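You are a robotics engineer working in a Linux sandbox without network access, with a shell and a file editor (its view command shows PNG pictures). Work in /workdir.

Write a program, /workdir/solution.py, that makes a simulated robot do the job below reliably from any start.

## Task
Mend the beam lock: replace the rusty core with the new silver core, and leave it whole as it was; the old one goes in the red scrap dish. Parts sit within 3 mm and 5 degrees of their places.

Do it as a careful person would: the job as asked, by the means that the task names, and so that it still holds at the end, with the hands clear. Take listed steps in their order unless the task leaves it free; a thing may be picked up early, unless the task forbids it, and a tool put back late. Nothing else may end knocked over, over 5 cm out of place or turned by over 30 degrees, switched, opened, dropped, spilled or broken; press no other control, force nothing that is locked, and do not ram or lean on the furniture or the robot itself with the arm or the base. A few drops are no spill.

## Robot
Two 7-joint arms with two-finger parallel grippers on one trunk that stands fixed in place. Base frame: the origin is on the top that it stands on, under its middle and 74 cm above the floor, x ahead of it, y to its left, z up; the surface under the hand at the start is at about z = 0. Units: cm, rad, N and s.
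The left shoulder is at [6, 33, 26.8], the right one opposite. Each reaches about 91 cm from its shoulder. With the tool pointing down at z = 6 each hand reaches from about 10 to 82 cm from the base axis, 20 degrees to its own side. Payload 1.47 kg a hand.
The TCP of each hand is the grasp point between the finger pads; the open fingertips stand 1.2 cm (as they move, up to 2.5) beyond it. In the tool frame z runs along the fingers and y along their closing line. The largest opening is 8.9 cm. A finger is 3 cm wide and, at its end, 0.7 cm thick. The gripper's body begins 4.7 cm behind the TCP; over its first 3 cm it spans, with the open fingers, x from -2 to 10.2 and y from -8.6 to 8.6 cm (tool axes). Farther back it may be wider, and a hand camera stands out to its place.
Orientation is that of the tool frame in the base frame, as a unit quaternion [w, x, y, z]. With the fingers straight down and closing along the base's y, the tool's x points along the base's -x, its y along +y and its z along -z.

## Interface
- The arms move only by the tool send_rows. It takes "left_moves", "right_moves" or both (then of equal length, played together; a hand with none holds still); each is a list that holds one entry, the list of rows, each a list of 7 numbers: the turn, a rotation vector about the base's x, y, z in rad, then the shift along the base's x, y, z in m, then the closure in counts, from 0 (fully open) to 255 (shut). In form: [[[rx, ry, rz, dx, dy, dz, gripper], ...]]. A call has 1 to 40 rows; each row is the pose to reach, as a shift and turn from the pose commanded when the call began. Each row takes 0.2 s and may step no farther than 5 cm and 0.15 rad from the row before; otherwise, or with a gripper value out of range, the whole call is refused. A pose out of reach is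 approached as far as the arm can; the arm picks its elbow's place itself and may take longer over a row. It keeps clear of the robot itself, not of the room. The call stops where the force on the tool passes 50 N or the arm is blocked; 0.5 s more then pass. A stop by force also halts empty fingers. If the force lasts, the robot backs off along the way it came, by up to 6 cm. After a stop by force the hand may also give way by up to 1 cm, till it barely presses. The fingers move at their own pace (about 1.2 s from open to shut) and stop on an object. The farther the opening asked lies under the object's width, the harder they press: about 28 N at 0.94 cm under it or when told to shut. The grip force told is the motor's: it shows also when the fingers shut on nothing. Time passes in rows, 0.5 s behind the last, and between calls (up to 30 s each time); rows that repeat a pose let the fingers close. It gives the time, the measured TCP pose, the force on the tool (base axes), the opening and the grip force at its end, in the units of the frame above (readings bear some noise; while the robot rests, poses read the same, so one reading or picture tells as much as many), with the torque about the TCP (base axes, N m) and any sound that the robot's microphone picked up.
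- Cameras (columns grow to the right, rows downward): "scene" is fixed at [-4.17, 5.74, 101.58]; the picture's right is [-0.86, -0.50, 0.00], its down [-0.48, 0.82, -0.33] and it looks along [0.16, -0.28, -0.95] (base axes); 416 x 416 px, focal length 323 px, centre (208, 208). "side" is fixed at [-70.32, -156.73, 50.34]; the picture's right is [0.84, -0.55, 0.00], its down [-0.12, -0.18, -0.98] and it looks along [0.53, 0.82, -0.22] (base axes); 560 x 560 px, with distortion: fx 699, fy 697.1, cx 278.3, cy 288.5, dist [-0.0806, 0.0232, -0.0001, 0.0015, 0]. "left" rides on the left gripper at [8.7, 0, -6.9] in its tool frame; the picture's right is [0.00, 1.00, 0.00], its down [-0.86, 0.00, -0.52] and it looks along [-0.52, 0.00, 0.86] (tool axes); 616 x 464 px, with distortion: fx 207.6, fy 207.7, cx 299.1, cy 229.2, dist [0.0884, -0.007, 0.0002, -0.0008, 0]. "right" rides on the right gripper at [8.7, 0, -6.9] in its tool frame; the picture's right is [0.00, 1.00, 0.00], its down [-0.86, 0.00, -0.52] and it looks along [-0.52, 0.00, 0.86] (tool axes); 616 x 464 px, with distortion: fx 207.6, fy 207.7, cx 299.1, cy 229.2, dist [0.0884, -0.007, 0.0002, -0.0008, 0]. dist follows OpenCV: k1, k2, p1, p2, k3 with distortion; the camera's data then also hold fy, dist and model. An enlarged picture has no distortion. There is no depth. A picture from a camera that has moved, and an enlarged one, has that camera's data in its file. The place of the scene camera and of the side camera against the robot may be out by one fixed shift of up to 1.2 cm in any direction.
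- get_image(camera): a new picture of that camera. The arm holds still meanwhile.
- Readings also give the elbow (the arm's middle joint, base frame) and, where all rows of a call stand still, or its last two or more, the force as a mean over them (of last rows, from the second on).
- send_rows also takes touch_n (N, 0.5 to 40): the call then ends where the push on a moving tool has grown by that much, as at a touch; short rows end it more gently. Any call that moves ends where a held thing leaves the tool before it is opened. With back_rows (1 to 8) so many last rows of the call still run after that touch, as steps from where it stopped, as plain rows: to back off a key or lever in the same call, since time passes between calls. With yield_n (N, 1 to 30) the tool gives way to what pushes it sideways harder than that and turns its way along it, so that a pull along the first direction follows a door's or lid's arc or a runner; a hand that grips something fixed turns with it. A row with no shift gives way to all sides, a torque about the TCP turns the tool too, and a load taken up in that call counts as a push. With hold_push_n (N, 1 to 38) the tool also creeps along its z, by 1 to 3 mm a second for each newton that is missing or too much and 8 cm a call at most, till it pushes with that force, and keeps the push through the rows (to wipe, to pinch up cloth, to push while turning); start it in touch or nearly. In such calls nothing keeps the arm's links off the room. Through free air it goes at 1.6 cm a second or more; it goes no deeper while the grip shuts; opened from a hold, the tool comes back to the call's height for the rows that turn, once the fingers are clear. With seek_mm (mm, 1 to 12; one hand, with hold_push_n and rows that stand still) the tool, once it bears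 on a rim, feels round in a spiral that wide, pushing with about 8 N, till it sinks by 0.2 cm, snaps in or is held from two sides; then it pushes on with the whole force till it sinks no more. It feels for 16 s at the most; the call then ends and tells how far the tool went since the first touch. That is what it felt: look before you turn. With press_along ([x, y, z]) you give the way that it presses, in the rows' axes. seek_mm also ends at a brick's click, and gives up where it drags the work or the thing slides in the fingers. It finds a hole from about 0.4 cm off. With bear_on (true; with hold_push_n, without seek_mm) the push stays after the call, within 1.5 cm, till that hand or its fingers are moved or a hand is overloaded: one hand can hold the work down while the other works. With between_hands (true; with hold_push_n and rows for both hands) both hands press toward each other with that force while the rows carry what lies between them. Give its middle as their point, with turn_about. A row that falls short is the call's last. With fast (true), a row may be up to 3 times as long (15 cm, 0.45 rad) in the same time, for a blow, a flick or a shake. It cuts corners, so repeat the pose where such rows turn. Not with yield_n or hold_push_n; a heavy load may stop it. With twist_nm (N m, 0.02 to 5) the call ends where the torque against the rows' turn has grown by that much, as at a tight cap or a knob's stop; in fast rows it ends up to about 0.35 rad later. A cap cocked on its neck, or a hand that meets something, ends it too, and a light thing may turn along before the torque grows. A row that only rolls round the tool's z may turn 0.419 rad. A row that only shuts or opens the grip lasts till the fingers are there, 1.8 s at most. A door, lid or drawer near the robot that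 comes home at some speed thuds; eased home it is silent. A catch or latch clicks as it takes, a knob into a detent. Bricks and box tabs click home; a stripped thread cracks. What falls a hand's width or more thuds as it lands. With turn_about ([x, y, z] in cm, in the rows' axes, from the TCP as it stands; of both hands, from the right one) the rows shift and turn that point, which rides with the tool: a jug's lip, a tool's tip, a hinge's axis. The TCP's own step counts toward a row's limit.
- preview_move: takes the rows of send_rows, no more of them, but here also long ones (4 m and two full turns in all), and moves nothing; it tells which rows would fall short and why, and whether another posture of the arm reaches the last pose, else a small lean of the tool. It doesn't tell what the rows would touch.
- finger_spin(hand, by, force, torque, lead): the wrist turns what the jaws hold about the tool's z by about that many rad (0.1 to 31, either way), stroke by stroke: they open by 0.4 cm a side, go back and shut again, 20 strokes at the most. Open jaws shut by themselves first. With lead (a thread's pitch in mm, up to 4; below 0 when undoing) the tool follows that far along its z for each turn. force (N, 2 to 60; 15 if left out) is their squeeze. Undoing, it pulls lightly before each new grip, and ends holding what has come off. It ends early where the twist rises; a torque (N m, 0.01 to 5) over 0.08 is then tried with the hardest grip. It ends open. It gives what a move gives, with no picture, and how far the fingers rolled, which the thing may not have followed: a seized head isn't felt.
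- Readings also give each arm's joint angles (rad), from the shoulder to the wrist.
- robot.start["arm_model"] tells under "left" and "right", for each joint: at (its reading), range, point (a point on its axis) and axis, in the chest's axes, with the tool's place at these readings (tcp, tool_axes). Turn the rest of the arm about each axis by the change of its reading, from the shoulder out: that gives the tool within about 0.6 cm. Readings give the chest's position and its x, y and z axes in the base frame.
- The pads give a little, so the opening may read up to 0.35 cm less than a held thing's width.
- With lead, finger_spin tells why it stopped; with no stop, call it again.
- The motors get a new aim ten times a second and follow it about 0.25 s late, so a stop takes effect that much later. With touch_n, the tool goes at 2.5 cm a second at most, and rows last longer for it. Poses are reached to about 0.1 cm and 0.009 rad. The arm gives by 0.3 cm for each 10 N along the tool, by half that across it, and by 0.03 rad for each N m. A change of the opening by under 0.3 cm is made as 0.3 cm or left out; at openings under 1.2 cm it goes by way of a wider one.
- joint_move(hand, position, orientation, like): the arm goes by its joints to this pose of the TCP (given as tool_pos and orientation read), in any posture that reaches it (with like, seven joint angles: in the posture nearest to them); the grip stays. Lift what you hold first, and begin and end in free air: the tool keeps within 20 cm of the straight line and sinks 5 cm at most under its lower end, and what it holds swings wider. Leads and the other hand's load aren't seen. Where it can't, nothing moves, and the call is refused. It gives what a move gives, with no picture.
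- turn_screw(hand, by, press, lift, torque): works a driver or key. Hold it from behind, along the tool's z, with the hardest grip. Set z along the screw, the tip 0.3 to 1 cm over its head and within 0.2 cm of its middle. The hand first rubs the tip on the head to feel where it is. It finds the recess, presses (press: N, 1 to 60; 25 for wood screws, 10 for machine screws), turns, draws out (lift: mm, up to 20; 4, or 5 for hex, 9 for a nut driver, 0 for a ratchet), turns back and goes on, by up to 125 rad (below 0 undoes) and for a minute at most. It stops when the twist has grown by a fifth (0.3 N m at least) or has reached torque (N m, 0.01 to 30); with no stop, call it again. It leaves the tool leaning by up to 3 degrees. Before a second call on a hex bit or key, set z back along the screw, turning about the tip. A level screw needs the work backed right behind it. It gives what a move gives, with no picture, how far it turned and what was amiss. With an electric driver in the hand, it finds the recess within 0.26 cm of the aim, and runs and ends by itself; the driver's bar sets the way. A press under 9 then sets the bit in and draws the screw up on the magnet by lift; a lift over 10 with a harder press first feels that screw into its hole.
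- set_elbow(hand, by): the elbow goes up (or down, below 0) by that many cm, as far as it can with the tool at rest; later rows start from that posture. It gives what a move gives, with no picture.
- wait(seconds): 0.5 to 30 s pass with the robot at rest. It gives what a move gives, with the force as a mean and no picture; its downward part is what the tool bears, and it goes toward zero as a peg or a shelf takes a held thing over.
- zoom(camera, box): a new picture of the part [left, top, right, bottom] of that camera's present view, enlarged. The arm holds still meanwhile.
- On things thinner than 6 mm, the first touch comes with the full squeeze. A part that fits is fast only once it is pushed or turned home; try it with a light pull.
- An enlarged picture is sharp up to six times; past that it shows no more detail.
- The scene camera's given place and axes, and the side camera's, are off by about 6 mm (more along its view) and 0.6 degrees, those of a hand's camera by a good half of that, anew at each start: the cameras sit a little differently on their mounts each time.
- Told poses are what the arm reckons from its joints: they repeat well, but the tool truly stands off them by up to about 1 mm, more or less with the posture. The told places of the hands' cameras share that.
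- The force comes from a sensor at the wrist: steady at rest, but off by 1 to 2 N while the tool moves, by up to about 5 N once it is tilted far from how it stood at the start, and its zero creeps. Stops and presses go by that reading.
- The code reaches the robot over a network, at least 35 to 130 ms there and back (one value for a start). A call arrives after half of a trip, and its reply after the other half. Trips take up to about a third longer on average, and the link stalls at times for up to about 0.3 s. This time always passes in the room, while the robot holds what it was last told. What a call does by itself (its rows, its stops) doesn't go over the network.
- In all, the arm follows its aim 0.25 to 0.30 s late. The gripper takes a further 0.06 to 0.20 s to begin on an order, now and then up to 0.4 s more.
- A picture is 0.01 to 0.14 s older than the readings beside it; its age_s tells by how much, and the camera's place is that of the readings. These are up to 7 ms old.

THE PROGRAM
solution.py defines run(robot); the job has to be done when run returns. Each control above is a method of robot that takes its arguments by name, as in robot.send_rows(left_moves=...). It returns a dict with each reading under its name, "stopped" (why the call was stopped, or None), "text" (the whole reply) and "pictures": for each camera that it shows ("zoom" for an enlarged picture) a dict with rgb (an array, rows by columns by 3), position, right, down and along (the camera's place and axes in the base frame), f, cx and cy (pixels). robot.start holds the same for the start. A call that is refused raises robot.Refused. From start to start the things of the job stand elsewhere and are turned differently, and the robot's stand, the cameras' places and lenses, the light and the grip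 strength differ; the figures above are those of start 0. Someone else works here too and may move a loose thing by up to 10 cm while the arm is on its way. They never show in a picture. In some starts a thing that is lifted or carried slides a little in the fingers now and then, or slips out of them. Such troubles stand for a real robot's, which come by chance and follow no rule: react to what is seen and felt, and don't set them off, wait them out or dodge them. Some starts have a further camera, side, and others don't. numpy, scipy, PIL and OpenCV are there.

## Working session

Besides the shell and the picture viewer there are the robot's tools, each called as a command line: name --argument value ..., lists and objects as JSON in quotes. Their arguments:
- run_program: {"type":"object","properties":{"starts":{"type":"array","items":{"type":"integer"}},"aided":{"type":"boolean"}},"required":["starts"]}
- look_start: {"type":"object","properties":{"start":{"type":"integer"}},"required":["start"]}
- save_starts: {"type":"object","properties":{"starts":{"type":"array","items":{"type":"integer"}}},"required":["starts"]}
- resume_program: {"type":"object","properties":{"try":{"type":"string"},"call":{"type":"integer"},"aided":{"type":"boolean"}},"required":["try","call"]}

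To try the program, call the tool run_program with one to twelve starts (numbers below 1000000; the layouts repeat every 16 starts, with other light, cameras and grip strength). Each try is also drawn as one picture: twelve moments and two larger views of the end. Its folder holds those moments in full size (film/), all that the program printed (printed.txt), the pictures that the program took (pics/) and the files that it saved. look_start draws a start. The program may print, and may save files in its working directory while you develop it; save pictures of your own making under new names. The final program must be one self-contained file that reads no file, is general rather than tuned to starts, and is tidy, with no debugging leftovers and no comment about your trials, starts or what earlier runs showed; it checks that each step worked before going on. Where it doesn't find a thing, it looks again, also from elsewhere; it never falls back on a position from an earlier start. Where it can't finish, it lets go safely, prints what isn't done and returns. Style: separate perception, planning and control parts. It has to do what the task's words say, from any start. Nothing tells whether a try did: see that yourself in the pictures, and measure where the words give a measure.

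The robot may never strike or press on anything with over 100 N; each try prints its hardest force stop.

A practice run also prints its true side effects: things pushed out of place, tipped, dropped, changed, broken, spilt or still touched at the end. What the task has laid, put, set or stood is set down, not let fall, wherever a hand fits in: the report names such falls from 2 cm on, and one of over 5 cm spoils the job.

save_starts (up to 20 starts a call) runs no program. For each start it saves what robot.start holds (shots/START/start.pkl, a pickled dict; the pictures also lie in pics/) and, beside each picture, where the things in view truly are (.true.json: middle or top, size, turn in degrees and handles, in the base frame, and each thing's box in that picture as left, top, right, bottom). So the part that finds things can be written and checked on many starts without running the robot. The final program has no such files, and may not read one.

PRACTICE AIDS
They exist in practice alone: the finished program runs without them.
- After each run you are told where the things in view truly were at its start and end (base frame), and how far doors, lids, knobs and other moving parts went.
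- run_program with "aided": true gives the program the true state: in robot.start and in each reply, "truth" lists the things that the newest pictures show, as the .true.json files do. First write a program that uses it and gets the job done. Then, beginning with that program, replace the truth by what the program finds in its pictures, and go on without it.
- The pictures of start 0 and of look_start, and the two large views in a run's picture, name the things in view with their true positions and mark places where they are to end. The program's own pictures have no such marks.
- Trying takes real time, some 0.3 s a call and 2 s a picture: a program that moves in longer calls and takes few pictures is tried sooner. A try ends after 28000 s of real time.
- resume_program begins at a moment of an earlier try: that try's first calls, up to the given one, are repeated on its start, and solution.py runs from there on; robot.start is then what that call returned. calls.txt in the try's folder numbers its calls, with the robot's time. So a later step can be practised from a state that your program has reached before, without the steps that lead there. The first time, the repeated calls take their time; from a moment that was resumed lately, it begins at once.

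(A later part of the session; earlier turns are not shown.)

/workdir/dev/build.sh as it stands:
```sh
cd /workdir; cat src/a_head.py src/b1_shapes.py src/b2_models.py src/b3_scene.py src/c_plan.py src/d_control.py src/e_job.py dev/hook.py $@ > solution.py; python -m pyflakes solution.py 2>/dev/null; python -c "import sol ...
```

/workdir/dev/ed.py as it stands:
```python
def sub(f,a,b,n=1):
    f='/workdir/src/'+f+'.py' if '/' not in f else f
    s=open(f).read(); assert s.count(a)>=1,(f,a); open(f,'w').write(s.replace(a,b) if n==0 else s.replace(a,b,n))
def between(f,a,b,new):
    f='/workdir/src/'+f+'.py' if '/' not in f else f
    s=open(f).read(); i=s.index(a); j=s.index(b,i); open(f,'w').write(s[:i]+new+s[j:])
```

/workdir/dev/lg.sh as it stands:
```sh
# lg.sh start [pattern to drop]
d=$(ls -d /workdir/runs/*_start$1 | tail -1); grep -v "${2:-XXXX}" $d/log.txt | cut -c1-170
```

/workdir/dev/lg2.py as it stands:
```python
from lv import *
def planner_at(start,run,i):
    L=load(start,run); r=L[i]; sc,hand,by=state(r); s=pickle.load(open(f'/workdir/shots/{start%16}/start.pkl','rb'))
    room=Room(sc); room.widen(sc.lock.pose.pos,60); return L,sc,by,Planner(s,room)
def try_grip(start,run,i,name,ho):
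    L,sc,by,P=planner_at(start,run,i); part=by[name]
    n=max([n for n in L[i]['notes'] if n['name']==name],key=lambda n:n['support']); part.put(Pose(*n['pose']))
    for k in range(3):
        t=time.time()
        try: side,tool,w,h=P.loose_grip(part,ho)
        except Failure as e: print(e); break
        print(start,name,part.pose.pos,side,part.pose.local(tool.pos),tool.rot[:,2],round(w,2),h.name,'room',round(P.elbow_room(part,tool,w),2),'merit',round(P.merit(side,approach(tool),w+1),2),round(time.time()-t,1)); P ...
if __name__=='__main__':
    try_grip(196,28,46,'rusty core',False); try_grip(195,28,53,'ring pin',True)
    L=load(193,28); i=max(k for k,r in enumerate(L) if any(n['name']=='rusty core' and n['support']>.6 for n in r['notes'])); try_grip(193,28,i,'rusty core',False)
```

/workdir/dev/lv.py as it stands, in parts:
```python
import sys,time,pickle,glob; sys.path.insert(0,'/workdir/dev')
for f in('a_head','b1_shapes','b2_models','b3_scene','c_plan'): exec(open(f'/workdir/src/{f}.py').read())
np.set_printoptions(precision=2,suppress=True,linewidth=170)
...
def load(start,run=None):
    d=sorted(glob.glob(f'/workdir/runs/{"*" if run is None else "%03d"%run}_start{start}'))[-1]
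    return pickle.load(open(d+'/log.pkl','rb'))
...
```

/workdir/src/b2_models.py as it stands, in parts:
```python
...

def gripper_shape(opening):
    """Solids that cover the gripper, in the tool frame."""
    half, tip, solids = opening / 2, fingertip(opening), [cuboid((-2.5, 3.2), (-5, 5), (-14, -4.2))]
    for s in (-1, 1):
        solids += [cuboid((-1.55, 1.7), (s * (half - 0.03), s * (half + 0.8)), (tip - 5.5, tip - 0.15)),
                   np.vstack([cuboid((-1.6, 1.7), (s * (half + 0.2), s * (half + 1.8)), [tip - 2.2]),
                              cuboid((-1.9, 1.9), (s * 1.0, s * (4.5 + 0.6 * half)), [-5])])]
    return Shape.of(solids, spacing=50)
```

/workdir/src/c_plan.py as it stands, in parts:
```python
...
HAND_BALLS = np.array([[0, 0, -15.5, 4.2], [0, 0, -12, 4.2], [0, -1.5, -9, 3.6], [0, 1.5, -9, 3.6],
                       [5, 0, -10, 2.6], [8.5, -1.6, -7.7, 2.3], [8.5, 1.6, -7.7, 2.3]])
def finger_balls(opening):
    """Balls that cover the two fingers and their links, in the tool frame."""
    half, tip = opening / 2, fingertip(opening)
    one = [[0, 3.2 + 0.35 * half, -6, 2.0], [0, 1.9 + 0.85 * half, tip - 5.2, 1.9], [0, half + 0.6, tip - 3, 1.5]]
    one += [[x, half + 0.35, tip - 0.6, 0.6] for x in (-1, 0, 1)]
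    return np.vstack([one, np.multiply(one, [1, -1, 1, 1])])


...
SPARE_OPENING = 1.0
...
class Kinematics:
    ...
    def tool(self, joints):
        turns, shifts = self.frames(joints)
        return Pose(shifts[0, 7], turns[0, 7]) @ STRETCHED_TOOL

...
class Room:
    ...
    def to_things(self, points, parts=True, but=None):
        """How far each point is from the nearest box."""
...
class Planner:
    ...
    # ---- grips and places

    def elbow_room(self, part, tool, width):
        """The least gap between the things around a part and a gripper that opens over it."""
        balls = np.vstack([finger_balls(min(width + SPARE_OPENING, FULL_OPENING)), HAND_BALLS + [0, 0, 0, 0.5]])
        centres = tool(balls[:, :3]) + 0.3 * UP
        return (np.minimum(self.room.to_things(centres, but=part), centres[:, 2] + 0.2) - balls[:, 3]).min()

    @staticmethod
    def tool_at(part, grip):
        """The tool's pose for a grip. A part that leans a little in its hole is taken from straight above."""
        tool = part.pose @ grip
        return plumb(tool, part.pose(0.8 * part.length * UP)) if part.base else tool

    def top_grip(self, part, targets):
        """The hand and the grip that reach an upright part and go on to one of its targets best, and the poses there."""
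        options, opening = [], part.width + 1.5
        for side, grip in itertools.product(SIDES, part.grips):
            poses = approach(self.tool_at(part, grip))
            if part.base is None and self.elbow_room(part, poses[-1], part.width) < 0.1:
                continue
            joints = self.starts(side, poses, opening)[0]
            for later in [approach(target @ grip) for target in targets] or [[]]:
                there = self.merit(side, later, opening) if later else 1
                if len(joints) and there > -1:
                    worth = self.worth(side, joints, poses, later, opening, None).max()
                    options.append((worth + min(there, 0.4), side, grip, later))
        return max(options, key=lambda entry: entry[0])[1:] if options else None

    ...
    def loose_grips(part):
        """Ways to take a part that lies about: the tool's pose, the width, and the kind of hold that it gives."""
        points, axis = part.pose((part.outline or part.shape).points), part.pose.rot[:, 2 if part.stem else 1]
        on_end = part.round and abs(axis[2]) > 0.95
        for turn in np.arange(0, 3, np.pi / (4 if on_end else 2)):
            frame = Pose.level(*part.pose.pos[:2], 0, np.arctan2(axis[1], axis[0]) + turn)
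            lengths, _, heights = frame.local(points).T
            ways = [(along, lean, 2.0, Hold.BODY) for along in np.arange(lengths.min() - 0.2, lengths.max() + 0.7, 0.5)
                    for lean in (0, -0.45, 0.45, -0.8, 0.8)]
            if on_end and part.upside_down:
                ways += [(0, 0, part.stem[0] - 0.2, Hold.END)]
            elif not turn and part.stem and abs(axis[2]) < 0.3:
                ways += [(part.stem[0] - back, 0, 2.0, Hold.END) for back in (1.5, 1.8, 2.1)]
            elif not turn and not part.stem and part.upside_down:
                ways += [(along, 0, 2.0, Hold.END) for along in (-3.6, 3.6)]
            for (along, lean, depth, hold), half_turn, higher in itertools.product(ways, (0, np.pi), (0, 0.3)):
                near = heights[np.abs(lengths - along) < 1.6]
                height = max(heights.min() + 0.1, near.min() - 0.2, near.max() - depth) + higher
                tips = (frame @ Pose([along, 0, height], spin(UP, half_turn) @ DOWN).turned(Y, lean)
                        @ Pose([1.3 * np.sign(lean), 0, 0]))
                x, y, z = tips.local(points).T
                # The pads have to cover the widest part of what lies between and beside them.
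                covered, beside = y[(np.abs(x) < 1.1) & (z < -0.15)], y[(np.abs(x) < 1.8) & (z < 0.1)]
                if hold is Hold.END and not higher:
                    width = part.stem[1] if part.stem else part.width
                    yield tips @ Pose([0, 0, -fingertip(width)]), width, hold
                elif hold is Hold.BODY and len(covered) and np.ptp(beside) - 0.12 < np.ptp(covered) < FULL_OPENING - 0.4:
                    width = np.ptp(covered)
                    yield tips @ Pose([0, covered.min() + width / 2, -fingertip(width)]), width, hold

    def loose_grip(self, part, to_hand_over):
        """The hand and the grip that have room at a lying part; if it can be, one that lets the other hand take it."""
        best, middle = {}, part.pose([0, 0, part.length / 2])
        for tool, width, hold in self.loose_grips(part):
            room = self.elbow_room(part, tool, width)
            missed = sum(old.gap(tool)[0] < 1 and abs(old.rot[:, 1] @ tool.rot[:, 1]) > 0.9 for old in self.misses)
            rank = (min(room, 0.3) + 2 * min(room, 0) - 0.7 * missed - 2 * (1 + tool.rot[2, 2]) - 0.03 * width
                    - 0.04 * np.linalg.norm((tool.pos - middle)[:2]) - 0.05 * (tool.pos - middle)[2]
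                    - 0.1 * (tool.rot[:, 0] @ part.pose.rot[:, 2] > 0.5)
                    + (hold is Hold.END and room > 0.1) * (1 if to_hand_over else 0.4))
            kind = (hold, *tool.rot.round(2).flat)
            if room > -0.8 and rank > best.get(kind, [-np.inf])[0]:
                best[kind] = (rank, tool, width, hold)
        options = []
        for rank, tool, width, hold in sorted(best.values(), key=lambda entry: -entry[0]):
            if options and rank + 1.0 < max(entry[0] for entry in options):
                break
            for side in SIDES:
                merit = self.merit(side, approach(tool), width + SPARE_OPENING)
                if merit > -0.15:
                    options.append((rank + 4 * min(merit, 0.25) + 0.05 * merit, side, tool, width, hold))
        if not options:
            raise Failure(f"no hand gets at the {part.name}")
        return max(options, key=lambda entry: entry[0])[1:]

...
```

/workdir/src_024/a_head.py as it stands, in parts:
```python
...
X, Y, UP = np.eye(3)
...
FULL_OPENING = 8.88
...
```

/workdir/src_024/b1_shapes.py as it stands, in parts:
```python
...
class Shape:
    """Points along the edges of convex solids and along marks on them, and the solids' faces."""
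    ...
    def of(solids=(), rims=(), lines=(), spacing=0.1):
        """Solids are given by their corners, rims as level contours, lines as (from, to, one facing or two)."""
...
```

```bash
cd /workdir/dev; python - <<'E'
from lv import *
L=load(193,28); p=None
for i,r in enumerate(L):
    t=r['truth'].get('carrier beam')
    if t and (t['centre'],t['yaw'])!=p: p=(t['centre'],t['yaw']); print(i,r['call'],p,r['side'])
E
sed -n '188,215p' ../runs/028_start193/replies.txt | sed -E 's/(left|right)_(joint|orient|moment|grip_force|mean)[^]]*\]//g; s/(left|right) joints allow.*//' | cut -c1-200
```

```text
0 24 ([20.5, 17.7, 4.2], -96.0) right
37 215 ([16.4, 19.7, 4.2], -109.0) right
188 send_rows t=246.8 left_tool_pos=[29.99, -8.4, 2.99]  left_force=[0.2, -0.5, -0.2]   left_grip_width=4.61  
189 send_rows t=249.2 left_tool_pos=[29.99, -8.36, 12.09]  left_force=[-0.2, -0.4, 0.1]  left_grip_width=4.61  
190 send_rows t=250.9 left_tool_pos=[30.0, -8.35, 12.07]  left_force=[-0.1, -0.5, 0.0]   left_grip_width=7.48  
191 zoom t=None 3.44 times; it has an f, cx and cy of its own=
192 zoom t=None 3.57 times; it has an f, cx and cy of its own=
193 send_rows t=256.1 right_tool_pos=[47.15, -30.44, 42.85]  right_force=[0.5, -0.3, 0.3]   right_grip_width=3.0  
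194 joint_move t=258.0 left_tool_pos=[40.15, -17.64, 22.1]  left_force=[-0.8, -0.7, -0.7]  left_grip_width=7.52 
195 joint_move t=259.4 left_tool_pos=[49.43, -16.01, 39.0]  left_force=[-0.2, -0.3, -0.9]  left_grip_width=7.48 
196 joint_move t=261.1 left_tool_pos=[58.56, 14.9, 59.98]  left_force=[-0.3, -0.5, -0.1]  left_grip_width=7.52 
197 joint_move t=262.9 left_tool_pos=[47.12, 30.52, 42.85]  left_force=[-0.3, -0.3, 0.1]  left_grip_width=7.52 
198 joint_move t=265.5 right_tool_pos=[58.63, -25.05, 65.49]  right_force=[1.2, 0.7, 1.1]  right_grip_width=3.0 
199 joint_move t=267.3 right_tool_pos=[55.06, 3.76, 70.14]  right_force=[-1.1, 0.3, -0.2]  right_grip_width=3.0 
200 joint_move t=268.9 right_tool_pos=[43.72, 16.47, 45.62]  right_force=[-2.1, -1.6, -0.6]  right_grip_width=3.0 
201 joint_move t=270.6 right_tool_pos=[20.53, 17.63, 16.26]  right_force=[-0.4, -0.4, -0.2]  right_grip_width=3.0 
202 preview_move t=None every row is in reach=
203 send_rows t=271.7 right_tool_pos=[20.53, 17.66, 16.3]  right_force=[-0.3, -0.7, -0.1]   right_grip_width=3.0  
204 zoom t=None 4.30 times; it has an f, cx and cy of its own=
205 send_rows t=273.3 right_tool_pos=[20.58, 17.71, 13.3]  right_force=[-0.2, -0.7, -0.3]  right_grip_width=3.0  
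206 send_rows t=275.4 right_tool_pos=[20.52, 17.72, 10.31]  right_force=[-0.5, -0.5, 0.0]  right_grip_width=3.0  
207 send_rows t=277.2 right_tool_pos=[20.52, 17.7, 10.31]  right_force=[-0.7, -1.7, 0.3]   right_grip_width=1.48  
208 send_rows t=279.4 right_tool_pos=[20.57, 17.73, 11.55]  right_force=[-0.2, -0.2, -0.4]  right_grip_width=1.48  
209 send_rows t=280.9 right_tool_pos=[20.54, 17.68, 16.37]  right_force=[-0.2, -0.3, -0.5]  right_grip_width=1.48  
210 send_rows t=283.3 stopped=stopped in row 8 (right hand): the held thing left the tool; the commanded pose is now the measured one right_tool_pos=[18.54, 9.13, 16.39]  right_force=[-0.6, -0.4, 0.0]
211 send_rows t=285.8 right_tool_pos=[18.56, 9.15, 16.39]  right_force=[-0.5, -0.6, 0.0]   right_grip_width=7.52  
212 send_rows t=289.0 right_tool_pos=[18.54, 9.16, 26.02]  right_force=[-0.2, -0.8, -0.2]  right_grip_width=7.52  
213 preview_move t=None every row is in reach=
214 send_rows t=290.0 right_tool_pos=[18.53, 9.15, 26.0]  right_force=[-0.3, -0.8, -0.2]   right_grip_width=7.52  
215 zoom t=None 3.08 times; it has an f, cx and cy of its own=
```

```bash
cd /workdir/dev; python - <<'E'
from ed import *
f='b2_models'
sub(f,"def gripper_shape(opening):","@functools.lru_cache\ndef gripper_shape(opening):")
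sub(f,"return Shape.of(solids, spacing=50)","return Shape.of(solids, spacing=0.6)")
f='c_plan'
between(f,"        balls = np.vstack([finger_balls(min(width","    @staticmethod\n    def tool_at",'''        edges = gripper_shape(round(min(width + SPARE_OPENING, FULL_OPENING), 1)).points
        balls = np.vstack([np.c_[edges, np.zeros(len(edges))], HAND_BALLS + [0, 0, 0, 0.5]])
        centres = tool(balls[:, :3]) + 0.15 * UP
        return (np.minimum(self.room.to_things(centres, but=part), centres[:, 2] + 0.2) - balls[:, 3]).min()

''')
sub(f,"part.width) < 0.1:","part.width) < 0:")
sub(f,"rank = (min(room, 0.3) + 2","rank = (min(room, 0.25) + 2")
sub(f,"and room > 0.1) *","and room > 0.05) *")
sub(f,"(z < -0.15)]","(z < -0.12)]")
E
python lg2.py; python -c "
from lv import *
print(len(gripper_shape(2.0).points))"
```

```text
196 rusty core [ 15.27 -14.5    5.42] left [1.33 1.18 2.64] [ 0.  0. -1.] 1.9 BODY room 0.33 merit 1.0 0.2
196 rusty core [ 15.27 -14.5    5.42] left [1.06 0.94 3.62] [ 0.  0. -1.] 1.9 BODY room 0.15 merit 1.0 0.1
196 rusty core [ 15.27 -14.5    5.42] right [2.02 1.79 2.2 ] [-0.7  -0.16 -0.7 ] 1.8 BODY room 1.05 merit 0.84 0.2
195 ring pin [27.98 17.51  0.59] left [0.74 2.01 1.99] [ 0.  0. -1.] 4.51 BODY room 0.35 merit 1.0 0.1
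195 ring pin [27.98 17.51  0.59] left [0.   1.92 0.13] [ 0.  0. -1.] 0.24 END room 0.01 merit 0.93 0.1
195 ring pin [27.98 17.51  0.59] left [0.   2.61 1.03] [-0.19 -0.39 -0.9 ] 0.16 BODY room 0.01 merit 0.89 0.1
193 rusty core [ 16.06 -29.08   3.21] left [-0.01 -0.07 -1.14] [-0.43  0.   -0.9 ] 1.22 BODY room 1.82 merit 0.55 0.5
193 rusty core [ 16.06 -29.08   3.21] left [-0.06 -0.04 -1.14] [-0.31 -0.31 -0.9 ] 1.22 BODY room 1.82 merit 0.53 0.5
193 rusty core [ 16.06 -29.08   3.21] left [-0.18 -1.06 -0.84] [-0.43  0.   -0.9 ] 1.22 BODY room 1.52 merit 0.75 0.6
455
```

```bash
cd /workdir; sed -i "s/^WHICH=.*/WHICH={'key':.6,'ring pin':.8,'plate':.5,'rusty core':.4,'new core':.5}/" dev/drop2.py; sh dev/build.sh dev/drop2.py
```

```text
(no output)
```

run_program --starts '[195,196,198,199,200,201]' --aided true

```text
start 195: the program ran to its end; ended at 931 s after 647 calls; force stops 1, the hardest at 50 N; side effects: none; picture: runs/031_start195/film.png
truly, at the start (base frame, cm): carrier beam middle [23.5, -13.8, 4.2], turned -81.0 degrees; new silver core middle [26.4, 28.1, 0.9], turned -83.0 degrees; retaining plate middle [23.5, -13.8, 8.1], turned -81.0 degrees; ring pin middle [26.3, -13.4, 8.5], turned -81.0 degrees; blue key middle [23.5, -13.8, 8.8], turned -81.0 degrees; rusty core middle [23.5, -13.8, 6.9], turned -81.0 degrees; scrap dish top [17.3, -47.2, 0.4], turned -112.0 degrees; beam lock leaflet middle [43.8, -11.5, 13.3], turned -88.0 degrees; green t-shirt middle [31.3, -74.7, 4.1], its own corners (two of the hem, then the upper outer ends) [[44.4, -74.8, 0.3], [29.7, -77.1, 0.2], [41.0, -64.2, 0.1], [39.8, -81.4, 0.1]], the middle of its top edge [18.3, -72.1, 0.8], 13% lying open; red scrap dish middle [17.3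, -47.2, 1.5], turned -112.0 degrees; core stand middle [20.5, 18.2, 1.2], turned -114.0 degrees
truly, at the end (base frame, cm): carrier beam middle [23.5, -13.8, 4.2], turned -81.0 degrees; new silver core middle [23.5, -13.8, 6.9], turned 99.0 degrees; retaining plate middle [23.5, -13.8, 8.1], turned -82.0 degrees; ring pin middle [26.3, -13.4, 8.5], turned -83.0 degrees; blue key middle [23.5, -13.7, 8.8], turned -81.0 degrees; rusty core middle [17.3, -47.3, 2.0], turned 167.0 degrees; scrap dish top [17.3, -47.2, 0.4], turned -112.0 degrees; beam lock leaflet middle [44.6, -11.5, 13.3], turned -89.0 degrees
The new core is in the lock, the lock is whole again, and the rusty core is in the scrap dish.
  TROUBLE the key left the fingers
  TROUBLE the rusty core left the fingers
  TROUBLE the new core left the fingers
  TROUBLE the ring pin left the fingers
  TROUBLE the fingers missed the ring pin
  TROUBLE the fingers missed the ring pin
  TROUBLE the fingers missed the ring pin
 cpu 72

start 196: the program ran to its end; ended at 1351 s after 995 calls; force stops 0; side effects: none; picture: runs/031_start196/film.png
truly, at the start (base frame, cm): carrier beam middle [13.6, -2.7, 4.2], turned -84.0 degrees; new silver core middle [24.5, 26.8, 1.8], turned -15.0 degrees; retaining plate middle [13.6, -2.7, 8.1], turned -84.0 degrees; ring pin middle [16.4, -2.5, 8.5], turned -84.0 degrees; blue key middle [13.6, -2.7, 8.8], turned -84.0 degrees; scrap dish top [18.8, -36.3, 0.4], turned -77.0 degrees; beam lock leaflet middle [43.6, -1.8, 13.3], turned -75.0 degrees; core stand middle [20.9, 28.7, 1.2], turned -95.0 degrees
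truly, at the end (base frame, cm): carrier beam middle [13.6, -2.7, 4.2], turned -84.0 degrees; new silver core middle [47.5, 15.6, 1.2], turned -179.0 degrees; retaining plate middle [27.9, -12.7, 0.4], turned -84.0 degrees; ring pin middle [20.0, 18.3, 0.4], turned 135.0 degrees; blue key middle [18.3, 25.2, 3.5], turned -94.0 degrees; rusty core middle [18.9, -36.3, 2.0], turned -161.0 degrees; scrap dish top [18.8, -36.3, 0.4], turned -77.0 degrees
Stopped because the new core isn't seen. Not done: fit the new core; fit the plate; fit the ring pin; fit the key; take the hands away.
  TROUBLE the key doesn't find its hole
  TROUBLE the ring pin left the fingers
  TROUBLE the new core left the fingers
  TROUBLE the new core is not where it was
  TROUBLE the new core is not where it was
  TROUBLE the new core is not where it was
  TROUBLE the new core is not where it was
  TROUBLE the new core is not where it was
  TROUBLE the new core is not where it was
  TROUBLE the new core is not where it was
  TROUBLE the new core is not where it was
  TROUBLE the new core is not where it was
  TROUBLE the new core is not where it was
  TROUBLE the new core isn't seen
 cpu 347

start 198: the program ran to its end; ended at 470 s after 309 calls; force stops 0; side effects: none; picture: runs/031_start198/film.png
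truly, at the start (base frame, cm): carrier beam middle [14.5, -4.4, 4.2], turned -96.0 degrees; new silver core middle [28.3, 28.3, 0.8], turned -41.0 degrees; retaining plate middle [14.5, -4.4, 8.1], turned -96.0 degrees; blue key middle [14.5, -4.4, 8.8], turned -96.0 degrees; scrap dish top [18.4, -35.0, 0.4], turned -100.0 degrees; beam lock leaflet middle [42.6, -7.1, 13.3], turned -93.0 degrees; core stand middle [21.4, 27.9, 1.2], turned -99.0 degrees
truly, at the end (base frame, cm): carrier beam middle [14.5, -4.4, 4.2], turned -96.0 degrees; new silver core middle [39.9, 13.8, 0.8], turned -92.0 degrees; retaining plate middle [26.0, -12.4, 0.4], turned -96.0 degrees; ring pin middle [37.1, 15.6, 0.4], turned 37.0 degrees; blue key middle [19.8, 17.6, 0.3], turned -139.0 degrees; rusty core middle [19.7, -33.2, 2.0], turned -107.0 degrees; scrap dish top [18.4, -35.0, 0.4], turned -100.0 degrees; beam lock leaflet middle [42.8, -8.2, 13.3], turned -93.0 degrees
truly, parts that move: brown carton back bottom flap turns from 90 (shut) to 0 (open) degrees: 0 at the start, 0 to 0 on the way, 0 at the end; brown carton right bottom flap turns from 90 (shut) to 0 (open) degrees: -0 at the start, -0 to -0 on the way, -0 at the end; brown carton back wall turns from 90 (shut) to 0 (open) degrees: 178 at the start, 178 to 178 on the way, 178 at the end; brown carton left bottom flap turns from 90 (shut) to 0 (open) degrees: 0 at the start, 0 to 0 on the way, 0 at the end; brown carton left wall turns from 90 (shut) to 0 (open) degrees: 2 at the start, 2 to 2 on the way, 2 at the end; brown carton front bottom flap turns from 90 (shut) to 0 (open) degrees: 0 at the start, 0 to 0 on the way, 0 at the end
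Stopped because no hand gets at the new core. Not done: fit the new core; fit the plate; fit the ring pin; fit the key; take the hands away.
  TROUBLE the key left the fingers
  TROUBLE the ring pin left the fingers
  TROUBLE the fingers missed the new core
  TROUBLE the new core left the fingers
  TROUBLE the fingers missed the new core
  TROUBLE the new core is not where it was
  TROUBLE the new core left the fingers
  TROUBLE the fingers missed the new core
  TROUBLE the fingers missed the new core
  TROUBLE the fingers missed the new core
  TROUBLE no hand gets at the new core
  TROUBLE no hand gets at the new core
  TROUBLE no hand gets at the new core
  TROUBLE no hand gets at the new core
 cpu 78

start 199: the program ran to its end; ended at 452 s after 323 calls; force stops 0; side effects: old core was dropped, not set down; picture: runs/031_start199/film.png
truly, at the start (base frame, cm): carrier beam middle [23.0, -14.8, 4.2], turned -90.0 degrees; new silver core middle [19.4, 20.5, 1.8], turned -18.0 degrees; retaining plate middle [23.0, -14.8, 8.1], turned -90.0 degrees; ring pin middle [25.8, -14.8, 8.5], turned -90.0 degrees; blue key middle [23.0, -14.8, 8.8], turned -90.0 degrees; rusty core middle [23.0, -14.8, 6.9], turned -90.0 degrees; scrap dish top [17.1, -46.2, 0.4], turned -80.0 degrees; beam lock leaflet middle [45.7, -17.7, 13.3], turned -94.0 degrees; red scrap dish middle [17.1, -46.2, 1.5], turned -80.0 degrees; core stand middle [17.3, 14.6, 1.2], turned -86.0 degrees
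truly, at the end (base frame, cm): carrier beam middle [22.9, -14.7, 4.2], turned -90.0 degrees; new silver core middle [19.4, 20.5, 1.8], turned -18.0 degrees; retaining plate middle [34.0, 11.2, 0.4], turned -90.0 degrees; ring pin middle [20.5, 11.5, 3.2], turned 96.0 degrees; blue key middle [15.8, 11.1, 3.5], turned -86.0 degrees; rusty core middle [21.6, -36.0, 0.9], turned 86.0 degrees; scrap dish top [17.1, -46.2, 0.4], turned -80.0 degrees; beam lock leaflet middle [45.7, -17.7, 13.3], turned -94.0 degrees
Stopped because the fingers missed the rusty core. Not done: put the rusty core in the scrap dish; fit the new core; fit the plate; fit the ring pin; fit the key; take the hands away.
  TROUBLE the rusty core left the fingers
  TROUBLE the fingers missed the rusty core
  TROUBLE the fingers missed the rusty core
  TROUBLE the fingers missed the rusty core
  TROUBLE the fingers missed the rusty core
  TROUBLE the fingers missed the rusty core
  TROUBLE the fingers missed the rusty core
  TROUBLE the fingers missed the rusty core
  TROUBLE the fingers missed the rusty core
  TROUBLE the fingers missed the rusty core
  TROUBLE the fingers missed the rusty core
  TROUBLE the fingers missed the rusty core
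 cpu 42

start 200: the program ran to its end; ended at 1015 s after 761 calls; force stops 0; side effects: none; picture: runs/031_start200/film.png
truly, at the start (base frame, cm): carrier beam middle [24.5, -13.6, 4.2], turned -88.0 degrees; new silver core middle [26.2, 21.5, 0.9], turned 129.0 degrees; retaining plate middle [24.5, -13.6, 8.1], turned -88.0 degrees; ring pin middle [27.3, -13.5, 8.5], turned -88.0 degrees; blue key middle [24.5, -13.6, 8.8], turned -88.0 degrees; rusty core middle [24.5, -13.6, 6.9], turned -88.0 degrees; scrap dish top [20.0, -44.1, 0.4], turned -98.0 degrees; beam lock leaflet middle [45.5, -9.2, 13.3], turned -88.0 degrees; red scrap dish middle [20.0, -44.1, 1.5], turned -98.0 degrees; green t-shirt middle [31.3, -74.7, 4.1], its own corners (two of the hem, then the upper outer ends) [[44.4, -74.8, 0.3], [29.7, -77.1, 0.2], [40.9, -64.2, 0.1], [39.8, -81.4, 0.1]], the middle of its top edge [18.2, -72.1, 0.8], 13% lying open; core stand middle [20.5, 16.1, 1.2], turned -77.0 degrees
truly, at the end (base frame, cm): carrier beam middle [24.1, -13.6, 4.2], turned -87.0 degrees; new silver core middle [24.1, -13.6, 6.9], turned 94.0 degrees; retaining plate middle [24.1, -13.6, 8.1], turned -87.0 degrees; ring pin middle [26.9, -13.4, 8.5], turned -86.0 degrees; blue key middle [24.1, -13.5, 8.8], turned -85.0 degrees; rusty core middle [20.0, -43.4, 2.0], turned 174.0 degrees; scrap dish top [20.0, -44.1, 0.4], turned -98.0 degrees; beam lock leaflet middle [45.5, -9.3, 13.3], turned -88.0 degrees
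The new core is in the lock, the lock is whole again, and the rusty core is in the scrap dish.
  TROUBLE the ring pin left the fingers
  TROUBLE the plate left the fingers
  TROUBLE the plate left the fingers
  TROUBLE the fingers missed the new core
  TROUBLE the new core left the fingers
  TROUBLE the new core left the fingers
  TROUBLE the fingers missed the new core
  TROUBLE the plate doesn't find its hole
  TROUBLE the ring pin left the fingers
  TROUBLE the key left the fingers
 cpu 78

start 201: the program ran to its end; ended at 662 s after 494 calls; force stops 0; side effects: none; picture: runs/031_start201/film.png
truly, at the start (base frame, cm): carrier beam middle [16.5, -4.7, 4.2], turned -90.0 degrees; new silver core middle [18.1, 36.3, 0.9], turned -94.0 degrees; retaining plate middle [16.5, -4.7, 8.1], turned -90.0 degrees; ring pin middle [19.3, -4.7, 8.5], turned -90.0 degrees; blue key middle [16.5, -4.7, 8.8], turned -90.0 degrees; rusty core middle [16.5, -4.7, 6.9], turned -90.0 degrees; scrap dish top [20.6, -33.5, 0.4], turned -96.0 degrees; beam lock leaflet middle [41.4, 0.9, 13.3], turned -91.0 degrees; green t-shirt middle [31.3, -64.7, 4.1], its own corners (two of the hem, then the upper outer ends) [[44.4, -64.8, 0.3], [29.7, -67.1, 0.2], [40.9, -54.2, 0.1], [39.8, -71.4, 0.1]], the middle of its top edge [18.2, -62.1, 0.8], 13% lying open; red scrap dish middle [20.6, -33.5, 1.5], turned -96.0 degrees; core stand middle [20.4, 26.1, 1.2], turned -70.0 degrees
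truly, at the end (base frame, cm): carrier beam middle [16.5, -4.6, 4.2], turned -90.0 degrees; new silver core middle [16.5, -4.6, 6.9], turned 91.0 degrees; retaining plate middle [16.5, -4.6, 8.1], turned -90.0 degrees; ring pin middle [19.3, -4.6, 8.5], turned -89.0 degrees; blue key middle [16.5, -4.6, 8.8], turned -89.0 degrees; rusty core middle [21.8, -31.7, 2.0], turned -6.0 degrees; scrap dish top [20.6, -33.5, 0.4], turned -96.0 degrees
The new core is in the lock, the lock is whole again, and the rusty core is in the scrap dish.
  TROUBLE the ring pin left the fingers
 cpu 66
```

```bash
cd /workdir; F='glided\|discover\|changed by as\|letters\|worth'; sh dev/lg.sh 199 "$F" | cut -c1-130 | sed -n '/put the rusty/,$p' | head -40; echo ======; sh dev/lg.sh 198 "$F" | cut -c1-130 | sed -n '/fit the new/,$p' | head -70
```

```text
put the rusty core in the scrap dish
   by joints right None [ 2.28  0.39 -2.33  1.75  0.06  1.55 -0.34] [ 2.31  0.82 -1.99  2.49 -2.35 -1.2  -0.19] 0.84
   [29] locate r beam lock 0.78 err [ 0.03 -0.01] yaw -0.5 tilt 0.0/0
   closing [ 0.02 -0.01 -0.02] None
  pulled rusty core right [ 0.1 -1.2 -0.4] pop
DROP rusty core [23.04, -36.66, 16.3]
   rows left the tool []
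  TROUBLE the rusty core left the fingers
   by joints right None [ 1.57  0.9  -2.48  2.49 -2.63 -1.44  0.39] [ 1.61  0.07 -2.65  2.79 -2.61 -0.79 -2.72] 0.57
   [33] locate r rusty core 0.75 err [-0.03  0.01  0.04] yaw 163.8 tilt 81.1/81
  pick right [1.18 1.96 1.93] -0.9 3.3 Hold.BODY
  TROUBLE the fingers missed the rusty core
   [34] locate r rusty core 0.79 err [-0.05 -0.01  0.04] yaw 164.1 tilt 80.9/81
  pick right [1.23 2.02 1.92] -0.9 3.3 Hold.BODY
  TROUBLE the fingers missed the rusty core
   [35] locate r rusty core 0.77 err [-0.03 -0.01  0.03] yaw 164.1 tilt 80.9/81
  pick right [1.26 2.04 1.95] -0.9 3.3 Hold.BODY
  TROUBLE the fingers missed the rusty core
   [36] locate r rusty core 0.78 err [-0.04 -0.02  0.03] yaw 164.2 tilt 80.8/81
  pick right [1.25 2.03 1.93] -0.9 3.3 Hold.BODY
  TROUBLE the fingers missed the rusty core
   [37] locate r rusty core 0.74 err [-0.03  0.    0.04] yaw 164.1 tilt 80.7/81
  pick right [1.28 2.02 1.93] -0.9 3.3 Hold.BODY
  TROUBLE the fingers missed the rusty core
   [38] locate r rusty core 0.73 err [-0.04  0.01  0.03] yaw 164.1 tilt 80.9/81
  pick right [1.26 2.04 1.91] -0.9 3.3 Hold.BODY
  TROUBLE the fingers missed the rusty core
   [39] locate r rusty core 0.8 err [-0.04 -0.02  0.05] yaw 164.0 tilt 80.9/81
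  pick right [1.23 2.02 1.93] -0.9 3.3 Hold.BODY
  TROUBLE the fingers missed the rusty core
   [40] locate r rusty core 0.77 err [-0.06 -0.02  0.04] yaw 164.1 tilt 80.8/81
  pick right [1.25 2.04 1.91] -0.9 3.3 Hold.BODY
  TROUBLE the fingers missed the rusty core
   by joints right None [ 0.85 -0.04 -1.96  2.72 -2.73 -0.77 -2.68] [ 1.17  0.1  -2.24  2.79 -2.57 -0.82 -2.79] 0.63
   [41] locate r rusty core 0.77 err [-0.05  0.01  0.05] yaw 164.3 tilt 80.6/81
  pick right [1.28 2.01 1.95] -0.9 3.3 Hold.BODY
  TROUBLE the fingers missed the rusty core
   [42] locate r rusty core 0.77 err [-0.06 -0.01  0.04] yaw 164.2 tilt 80.7/81
  pick right [1.24 2.04 1.92] -0.9 3.3 Hold.BODY
  TROUBLE the fingers missed the rusty core
======
fit the new core
   [39] locate l new core 0.73 err [ 0.04 -0.12  0.1 ] yaw -137.7 tilt 81.3/81
  pick left [1.93 1.41 1.89] -0.9 3.27 Hold.BODY
   closing [0.   0.   0.04] None
   grasp 1.0 2.06 4.47
  TROUBLE the fingers missed the new core
   by joints left None [ 0.82 -0.11 -0.46  2.58 -0.18  1.1  -0.14] [ 0.23 -0.34 -0.38  2.79  0.24  0.99 -2.48] 0.84
   [40] locate l new core 0.69 err [-0.05 -0.06  0.15] yaw -147.4 tilt 82.9/81
  pick left [1.88 0.61 4.86] -0.9 1.81 Hold.BODY
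   closing [-0.05 -0.03  0.01] None
   STOP 216 send_rows stopped in row 4 (left hand): the held thing left the tool; the commanded pose is now the measured one
DROP new core [28.82, 29.47, 7.32]
   rows left the tool []
  TROUBLE the new core left the fingers
   [43] locate l new core 0.72 err [ 0.09 -0.06  0.07] yaw -178.6 tilt 81.0/81
  pick left [0.09 2.21 1.92] -0.9 3.27 Hold.BODY
   closing [-0.04 -0.01  0.01] None
   grasp 0.0 2.06 4.47
  TROUBLE the fingers missed the new core
   by joints left None [-0.46 -0.18  0.8   2.61  0.04  1.1  -0.24] [ 1.75  0.73 -1.92  2.72 -2.25 -0.95 -1.42] 0.8
   [44] locate l new core 0.14 err [-8.65  5.36  0.07] yaw 133.8 tilt 81.3/81
  TROUBLE the new core is not where it was
   by joints left None [ 1.76  0.72 -1.92  2.72 -2.26 -0.94 -1.4 ] [ 0.26 -0.94  0.03  2.67  0.02  1.41  1.85] 0.84
   [47] locate l new core 0.71 err [ 0.06  0.03 -0.  ] yaw -9.7 tilt 81.0/81
  pick left [0.06 1.96 0.34] -1.0 1.2 Hold.END
   closing [-0.04 -0.02 -0.01] None
   STOP 264 send_rows stopped in row 5 (left hand): the held thing left the tool; the commanded pose is now the measured one
   rows stopped in row 5 (left hand): the held thing left the tool; the commanded pose is now the measured one []
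  TROUBLE the new core left the fingers
   [50] locate l new core 0.79 err [0.03 0.17 0.17] yaw 1.6 tilt 81.0/81
  pick left [-0.89  2.28  1.84] -0.9 3.24 Hold.BODY
   closing [-0.01 -0.04  0.02] None
   grasp 1.0 2.05 4.43
  TROUBLE the fingers missed the new core
   [51] locate l new core 0.8 err [-0.02  0.18  0.16] yaw -0.8 tilt 81.1/81
  pick left [-1.45  2.15  3.14] -0.9 3.24 Hold.BODY
   closing [-0.02 -0.04 -0.06] None
   grasp 1.04 2.05 4.43
  TROUBLE the fingers missed the new core
   [52] locate l new core 0.77 err [-0.01  0.12  0.1 ] yaw -10.4 tilt 78.7/78
  pick left [-1.4   1.73  3.27] -0.9 3.31 Hold.BODY
   grasp 1.04 2.09 4.52
  TROUBLE the fingers missed the new core
  TROUBLE no hand gets at the new core
  TROUBLE no hand gets at the new core
  TROUBLE no hand gets at the new core
  TROUBLE no hand gets at the new core
   jm None [-0.38 -0.    0.38 -0.   -0.01  0.    0.01]
```

```bash
cd /workdir; F='glided\|discover\|changed by as\|letters\|worth'; sh dev/lg.sh 195 "$F" | cut -c1-130 | grep -B4 -A6 "STOP"; sh dev/lg.sh 195 "$F" | cut -c1-130 | sed -n '/fit the ring/,/fit the key/p' | sed -n '8,45p'; echo ======; sh dev/lg.sh 196 "$F" | cut -c1-130 | sed -n '/take the key/,/take the ring/p' | uniq | head -20;  sh dev/lg.sh 196 "$F" | cut -c1-130 | sed -n '/fit the new/,$p' | head -30
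```

```text
   press [-0.8  2.2 19.7] 0.85 
   touch [-0.2  0.2  1.1] 0.75
   press [-1.   2.4  7.1] 0.73 
   press [-1.9  5.2 23.8] 0.54 snap
   STOP 364 send_rows stopped in row 1 (left hand): the held thing left the tool; the commanded pose is now the measured one
   rows stopped in row 1 (left hand): the held thing left the tool; the commanded pose is now the measured one []
   [50] locate l beam lock 0.77 err [0.03 0.06] yaw -0.8 tilt 0.0/0
   [51] seat l plate 0.86 err [0.01 0.05 0.12] yaw -0.1 tilt 0.4/0
  seated 0.07 0.01 snappopsnap
fit the ring pin
   by joints right None [ 2.27  0.4  -2.33  1.75  0.06  1.55 -0.18] [ 1.64  0.23 -0.42  2.1   0.13  0.83  0.  ] 0.84
--
  pick right [-0.41  2.04  2.03] -1.0 4.51 Hold.BODY
  TROUBLE the fingers missed the ring pin
   [58] locate r ring pin 0.8 err [ 0.11 -0.09 -0.12] yaw -0.4 tilt 97.8/97
  pick right [-0.76  2.04  2.  ] -1.0 4.51 Hold.BODY
   STOP 415 send_rows stopped in row 9 (right hand): the force on the tool passed its limit at 50 N (the readings are from after t
   closing [ 0.   -0.07  0.28] stopped in row 9 (right hand): the force on the tool passed its limit at 50 N (the readings are fro
   grasp 2.6 2.87 6.15
  TROUBLE the fingers missed the ring pin
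   [59] locate r ring pin 0.87 err [ 0.07 -0.07 -0.13] yaw 0.5 tilt 97.5/97
  pick right [-0.75  1.92  1.22] -1.0 4.51 Hold.BODY
   grasp 2.6 2.87 6.15
DROP ring pin [23.55, 3.84, 18.43]
   rows left the tool []
  TROUBLE the ring pin left the fingers
   [57] locate r ring pin 0.77 err [ 0.11 -0.1  -0.1 ] yaw -0.5 tilt 98.0/97
  pick right [-0.41  2.04  2.03] -1.0 4.51 Hold.BODY
  TROUBLE the fingers missed the ring pin
   [58] locate r ring pin 0.8 err [ 0.11 -0.09 -0.12] yaw -0.4 tilt 97.8/97
  pick right [-0.76  2.04  2.  ] -1.0 4.51 Hold.BODY
   STOP 415 send_rows stopped in row 9 (right hand): the force on the tool passed its limit at 50 N (the readings are from after t
   closing [ 0.   -0.07  0.28] stopped in row 9 (right hand): the force on the tool passed its limit at 50 N (the readings are fro
   grasp 2.6 2.87 6.15
  TROUBLE the fingers missed the ring pin
   [59] locate r ring pin 0.87 err [ 0.07 -0.07 -0.13] yaw 0.5 tilt 97.5/97
  pick right [-0.75  1.92  1.22] -1.0 4.51 Hold.BODY
   grasp 2.6 2.87 6.15
  TROUBLE the fingers missed the ring pin
   [60] locate r ring pin 0.84 err [-0.04 -0.1  -0.16] yaw 0.4 tilt 98.1/97
  pick right [0.02 2.53 0.01] -0.9 0.19 Hold.BODY
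  bare 0.0 61
  set down ring pin [ 0.04 -0.04 -0.25]
   [64] locate l ring pin 0.76 err [-0.05 -0.02 -0.08] yaw 0.4 tilt 98.2/97
  pick left [0.07 1.93 0.11] -1.0 0.24 Hold.END
   [65] offer r ring pin 0.9 err [ 0.01 -0.04  0.01] yaw -0.1 tilt 47.7/48
  both [-0.2  0.  -0.4] [-0.2  0.7  0. ]
   [66] hold r ring pin 0.84 err [ 0.01 -0.11  0.05] yaw -1.1 tilt 47.9/47
   by joints right ring pin [ 2.55  1.19 -2.22  2.85  1.62  1.7  -0.43] [ 0.73 -0.63  0.02  2.73  0.04  1.04  2.15] 0.83
   [67] locate r beam lock 0.77 err [ 0.03 -0.  ] yaw -0.9 tilt 0.0/0
   [68] hold r ring pin 0.75 err [-0.03 -0.03  0.1 ] yaw 0.4 tilt 0.3/2
   touch [ 1.4  0.9 -2.1] 2.17
   press [-1.2 -0.8  5.4] 1.7 
  insert ring pin [0. 0.] 0.91 
   press [-3.1  0.2 13.3] 0.72 snap
   [69] locate r beam lock 0.76 err [ 0.04 -0.  ] yaw -1.0 tilt 0.0/0
   [70] seat r ring pin 0.92 err [ 0.01 -0.01  0.1 ] yaw 0.2 tilt 0.7/0
  seated 0.03 0.02 snap
fit the key
======
take the key out
   [16] locate r beam lock 0.73 err [-0.    0.03] yaw -0.3 tilt 0.0/0
   closing [ 0.02  0.01 -0.04] None
  pulled key right [ 0.4  0.1 -0.7] 
   by joints right key [ 1.83 -0.55 -0.47  2.64 -0.28  1.02 -0.11] [ 1.4   0.53 -0.05  1.62  0.03  0.99 -0.15] 0.69
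   [17] locate r stand 0.88 err [-0.09  0.03] yaw 0.4 tilt 0.0/0
   [18] hold r key 0.53 err [-0.01  0.02  0.02] yaw -0.1 tilt 0.4/0
   touch [0.2 0.  0.6] 1.69
   press [-0.3 -2.2  6. ] 1.69 
  insert key [0. 0.] 0.89 
   [19] hold r key 0.43 err [-0.05  0.1   1.21] yaw -0.6 tilt 2.1/0
   touch [-0.1 -0.2  0.5] 1.93
   press [-0.3 -0.8  6.3] 1.92 
  insert key [0. 0.] 1.13 
   touch [-0.3  0.5  0.4] 1.94
   press [-0.9 -2.1  5.8] 1.93 
  insert key [0.14 0.  ] 1.14 
   touch [ 0.1 -0.9  0.7] 1.91
   press [-0.1 -3.   5.9] 1.9 
  insert key [-0.14  0.  ] 1.11 
fit the new core
   by joints left None [ 2.29  0.38 -2.33  1.75  0.04  1.55 -2.41] [ 1.88 -0.64 -1.22  2.68  2.34 -0.89 -2.08] 0.8
   [38] locate l new core 0.71 err [0.18 0.   0.06] yaw -87.5 tilt 80.4/80
  pick left [ 0.15  1.92 -0.3 ] -1.0 1.2 Hold.END
   closing [-0.02 -0.02  0.04] None
   by joints left new core [ 1.89 -0.66 -1.21  2.68  2.33 -0.91 -2.05] [ 1.57 -0.6  -0.8   2.9   0.4   0.18  1.95] 0.81
   STOP 365 joint_move stopped (left hand): the held thing left the tool; the commanded pose is now the measured one
   jm stopped (left hand): the held thing left the tool; the commanded pose is now the measured one [-0.27  0.15 -0.48  0.71 -0.39
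  TROUBLE the new core left the fingers
   by joints left None [ 1.54 -0.25 -1.25  2.72  0.76 -0.71  0.31] [-0.13  0.1   0.14  1.83 -0.02  1.21 -1.55] 0.84
   by joints right None [ 2.27  0.39 -2.32  1.74  0.06  1.56  0.09] [ 1.46  0.38 -0.17  1.9   0.06  0.86 -2.24] 0.84
   [63] locate r new core 0.38 err [-28.     3.27   0.37] yaw 100.7 tilt 1.3/81
  TROUBLE the new core is not where it was
   [69] resolve r new core 0 
   [70] resolve r new core 0 
   by joints left None [ 2.35  1.28 -2.64  2.33  0.54  2.   -1.97] [ 2.35  0.73 -2.01  2.7  -2.34 -0.99  1.24] 0.81
   [75] locate l new core 0.34 err [-26.77   2.25   0.42] yaw 9.8 tilt 0.8/81
  TROUBLE the new core is not where it was
   by joints left None [ 2.65  0.69 -2.4   2.38 -2.68 -1.34  0.01] [ 2.42  0.84 -2.08  2.77 -2.28 -1.02  2.05] 0.78
   [81] locate l new core 0.38 err [-26.     2.92   0.36] yaw -145.3 tilt 0.6/81
  TROUBLE the new core is not where it was
   [88] resolve l new core 0 
   [89] resolve l new core 0 
   by joints left None [ 2.26  1.07 -2.15  2.65 -2.3  -1.37  2.6 ] [ 0.48 -0.9   0.06  2.39  0.05  1.66 -1.05] 0.84
   by joints right None [ 2.31  0.39 -2.34  1.75  0.04  1.55 -0.45] [ 1.4   0.37 -0.12  1.92  0.07  0.86  0.36] 0.84
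   [94] locate r new core 0.41 err [-26.02   4.39   0.37] yaw -37.2 tilt 1.5/81
  TROUBLE the new core is not where it was
   [99] resolve r new core 0 
   [100] resolve r new core 0 
   by joints right None [ 1.36  0.29 -0.07  1.84  0.02  1.01 -0.35] [ 1.08  0.07  0.21  1.61 -0.02  1.46 -1.85] 0.6
```

```bash
cd /workdir; for d in runs/031_*; do echo $d; grep -A3 "STOP.*left the tool" $d/log.txt | grep -v "rows\|jm\|--" | grep "STOP\|TROUBLE" | cut -c1-60; done; R='s/(left|right)_(joint|orient|moment|grip_force|mean)[^]=]*=(\[[^]]*\]|[0-9.]*)//g; s/(left|right) joints allow.*//; s/(left|right)_//g; s/the commanded pose.*line//'; sed -n '352,366p;412,417p' runs/031_start195/replies.txt | sed -E "$R" | cut -c1-230; grep -m2 -A3 "pick right" runs/031_start199/log.txt | cut -c1-150
```

```text
runs/031_start195
runs/031_start196
  TROUBLE the ring pin left the fingers
   STOP 365 joint_move stopped (left hand): the held thing l
  TROUBLE the new core left the fingers
runs/031_start198
  TROUBLE the new core left the fingers
  TROUBLE the new core left the fingers
runs/031_start199
runs/031_start200
  TROUBLE the ring pin left the fingers
  TROUBLE the plate left the fingers
  TROUBLE the plate left the fingers
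  TROUBLE the new core left the fingers
runs/031_start201
353 send_rows t=504.5 tool_pos=[23.53, -13.84, 11.14]  force=[-0.6, 2.4, 10.8]  grip_width=1.93   
354 send_rows t=505.4 tool_pos=[23.53, -13.83, 11.14]  force=[-0.9, 1.7, 12.1]  grip_width=1.93   
355 send_rows t=506.2 tool_pos=[23.54, -13.83, 11.13]  force=[-1.1, 2.4, 13.8]  grip_width=1.93   
356 send_rows t=507.1 tool_pos=[23.54, -13.82, 11.13]  force=[-1.4, 1.7, 15.0]  grip_width=1.93   
357 send_rows t=508.0 tool_pos=[23.54, -13.83, 11.11]  force=[-0.5, 2.1, 16.3]  grip_width=1.93   
358 send_rows t=508.9 tool_pos=[23.54, -13.82, 11.11]  force=[-0.8, 1.3, 17.3]  grip_width=1.93   
359 send_rows t=509.7 tool_pos=[23.54, -13.82, 11.1]  force=[-1.0, 1.9, 18.9]  grip_width=1.95   
360 send_rows t=510.6 tool_pos=[23.54, -13.84, 11.08]  force=[-1.3, 2.7, 20.4]  grip_width=2.0   
361 send_rows t=511.5 tool_pos=[23.54, -13.82, 11.08]  force=[-1.3, 1.5, 20.2]  grip_width=1.95   
362 send_rows t=512.3 tool_pos=[23.54, -13.74, 11.02]  force=[-1.3, 2.1, 21.6]  grip_width=2.0   
363 send_rows t=514.0 tool_pos=[23.51, -13.6, 10.97]  force=[-2.0, 4.9, 23.5]  grip_width=2.2   
364 send_rows t=515.1 stopped=stopped in row 1 (left hand): the held thing left the tool; the commanded pose is now the measured one tool_pos=[23.53, -13.57, 11.03]  force=[0.0, 0.1, 2.0]  grip_width=1.32   
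365 send_rows t=516.4 tool_pos=[23.54, -13.8, 14.05]  force=[-0.2, -0.1, -0.4]  grip_width=1.93   
366 send_rows t=517.5 tool_pos=[23.57, -13.82, 17.03]  force=[-0.1, -0.1, -0.1]  grip_width=1.93   
367 send_rows t=519.3 tool_pos=[23.56, -13.85, 17.07]  force=[-0.1, -0.1, -0.3]   grip_width=5.45   
413 send_rows t=588.9 tool_pos=[32.07, -1.67, 5.36]  force=[-0.7, 0.6, 0.1]  grip_width=5.47   
414 send_rows t=589.9 tool_pos=[32.08, -1.57, 5.38]  force=[-0.6, 0.6, 0.1]  grip_width=5.47   
415 send_rows t=592.4 stopped=stopped in row 9 (right hand): the force on the tool passed its limit at 50 N (the readings are from after the stop); the commanded pose is now the measured one tool_pos=[32.07, -1.66, 2.6]  force=[-0
416 send_rows t=593.2 tool_pos=[32.05, -1.63, 2.59]  force=[-0.8, 0.0, 0.8]  grip_width=5.47   
417 send_rows t=595.7 tool_pos=[32.17, -1.46, 2.97]  force=[-2.2, 0.1, 9.5]   grip_width=2.6   
418 send_rows t=598.0 tool_pos=[32.16, -1.46, 2.97]  force=[-0.6, 0.3, 0.4]   grip_width=5.53   
  pick right [1.18 1.96 1.93] -0.9 3.3 Hold.BODY
   STOP 204 send_rows stopped in row 8 (right hand): the force on the tool changed by as much as was asked; the commanded pose now lies on the row's l
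   closing [-0.02 -0.46  0.69] stopped in row 8 (right hand): the force on the tool changed by as much as was asked; the commanded pose now lies on th
  TROUBLE the fingers missed the rusty core
--
  pick right [1.23 2.02 1.92] -0.9 3.3 Hold.BODY
   STOP 215 send_rows stopped in row 7 (right hand): the force on the tool changed by as much as was asked; the commanded pose now lies on the row's l
   closing [-0.19 -0.47  1.05] stopped in row 7 (right hand): the force on the tool changed by as much as was asked; the commanded pose now lies on th
  TROUBLE the fingers missed the rusty core
```

```bash
cd /workdir/dev; python lv.py 199: 33 198: 39 40 50 51 195: 58
```

```text
(no output)
```

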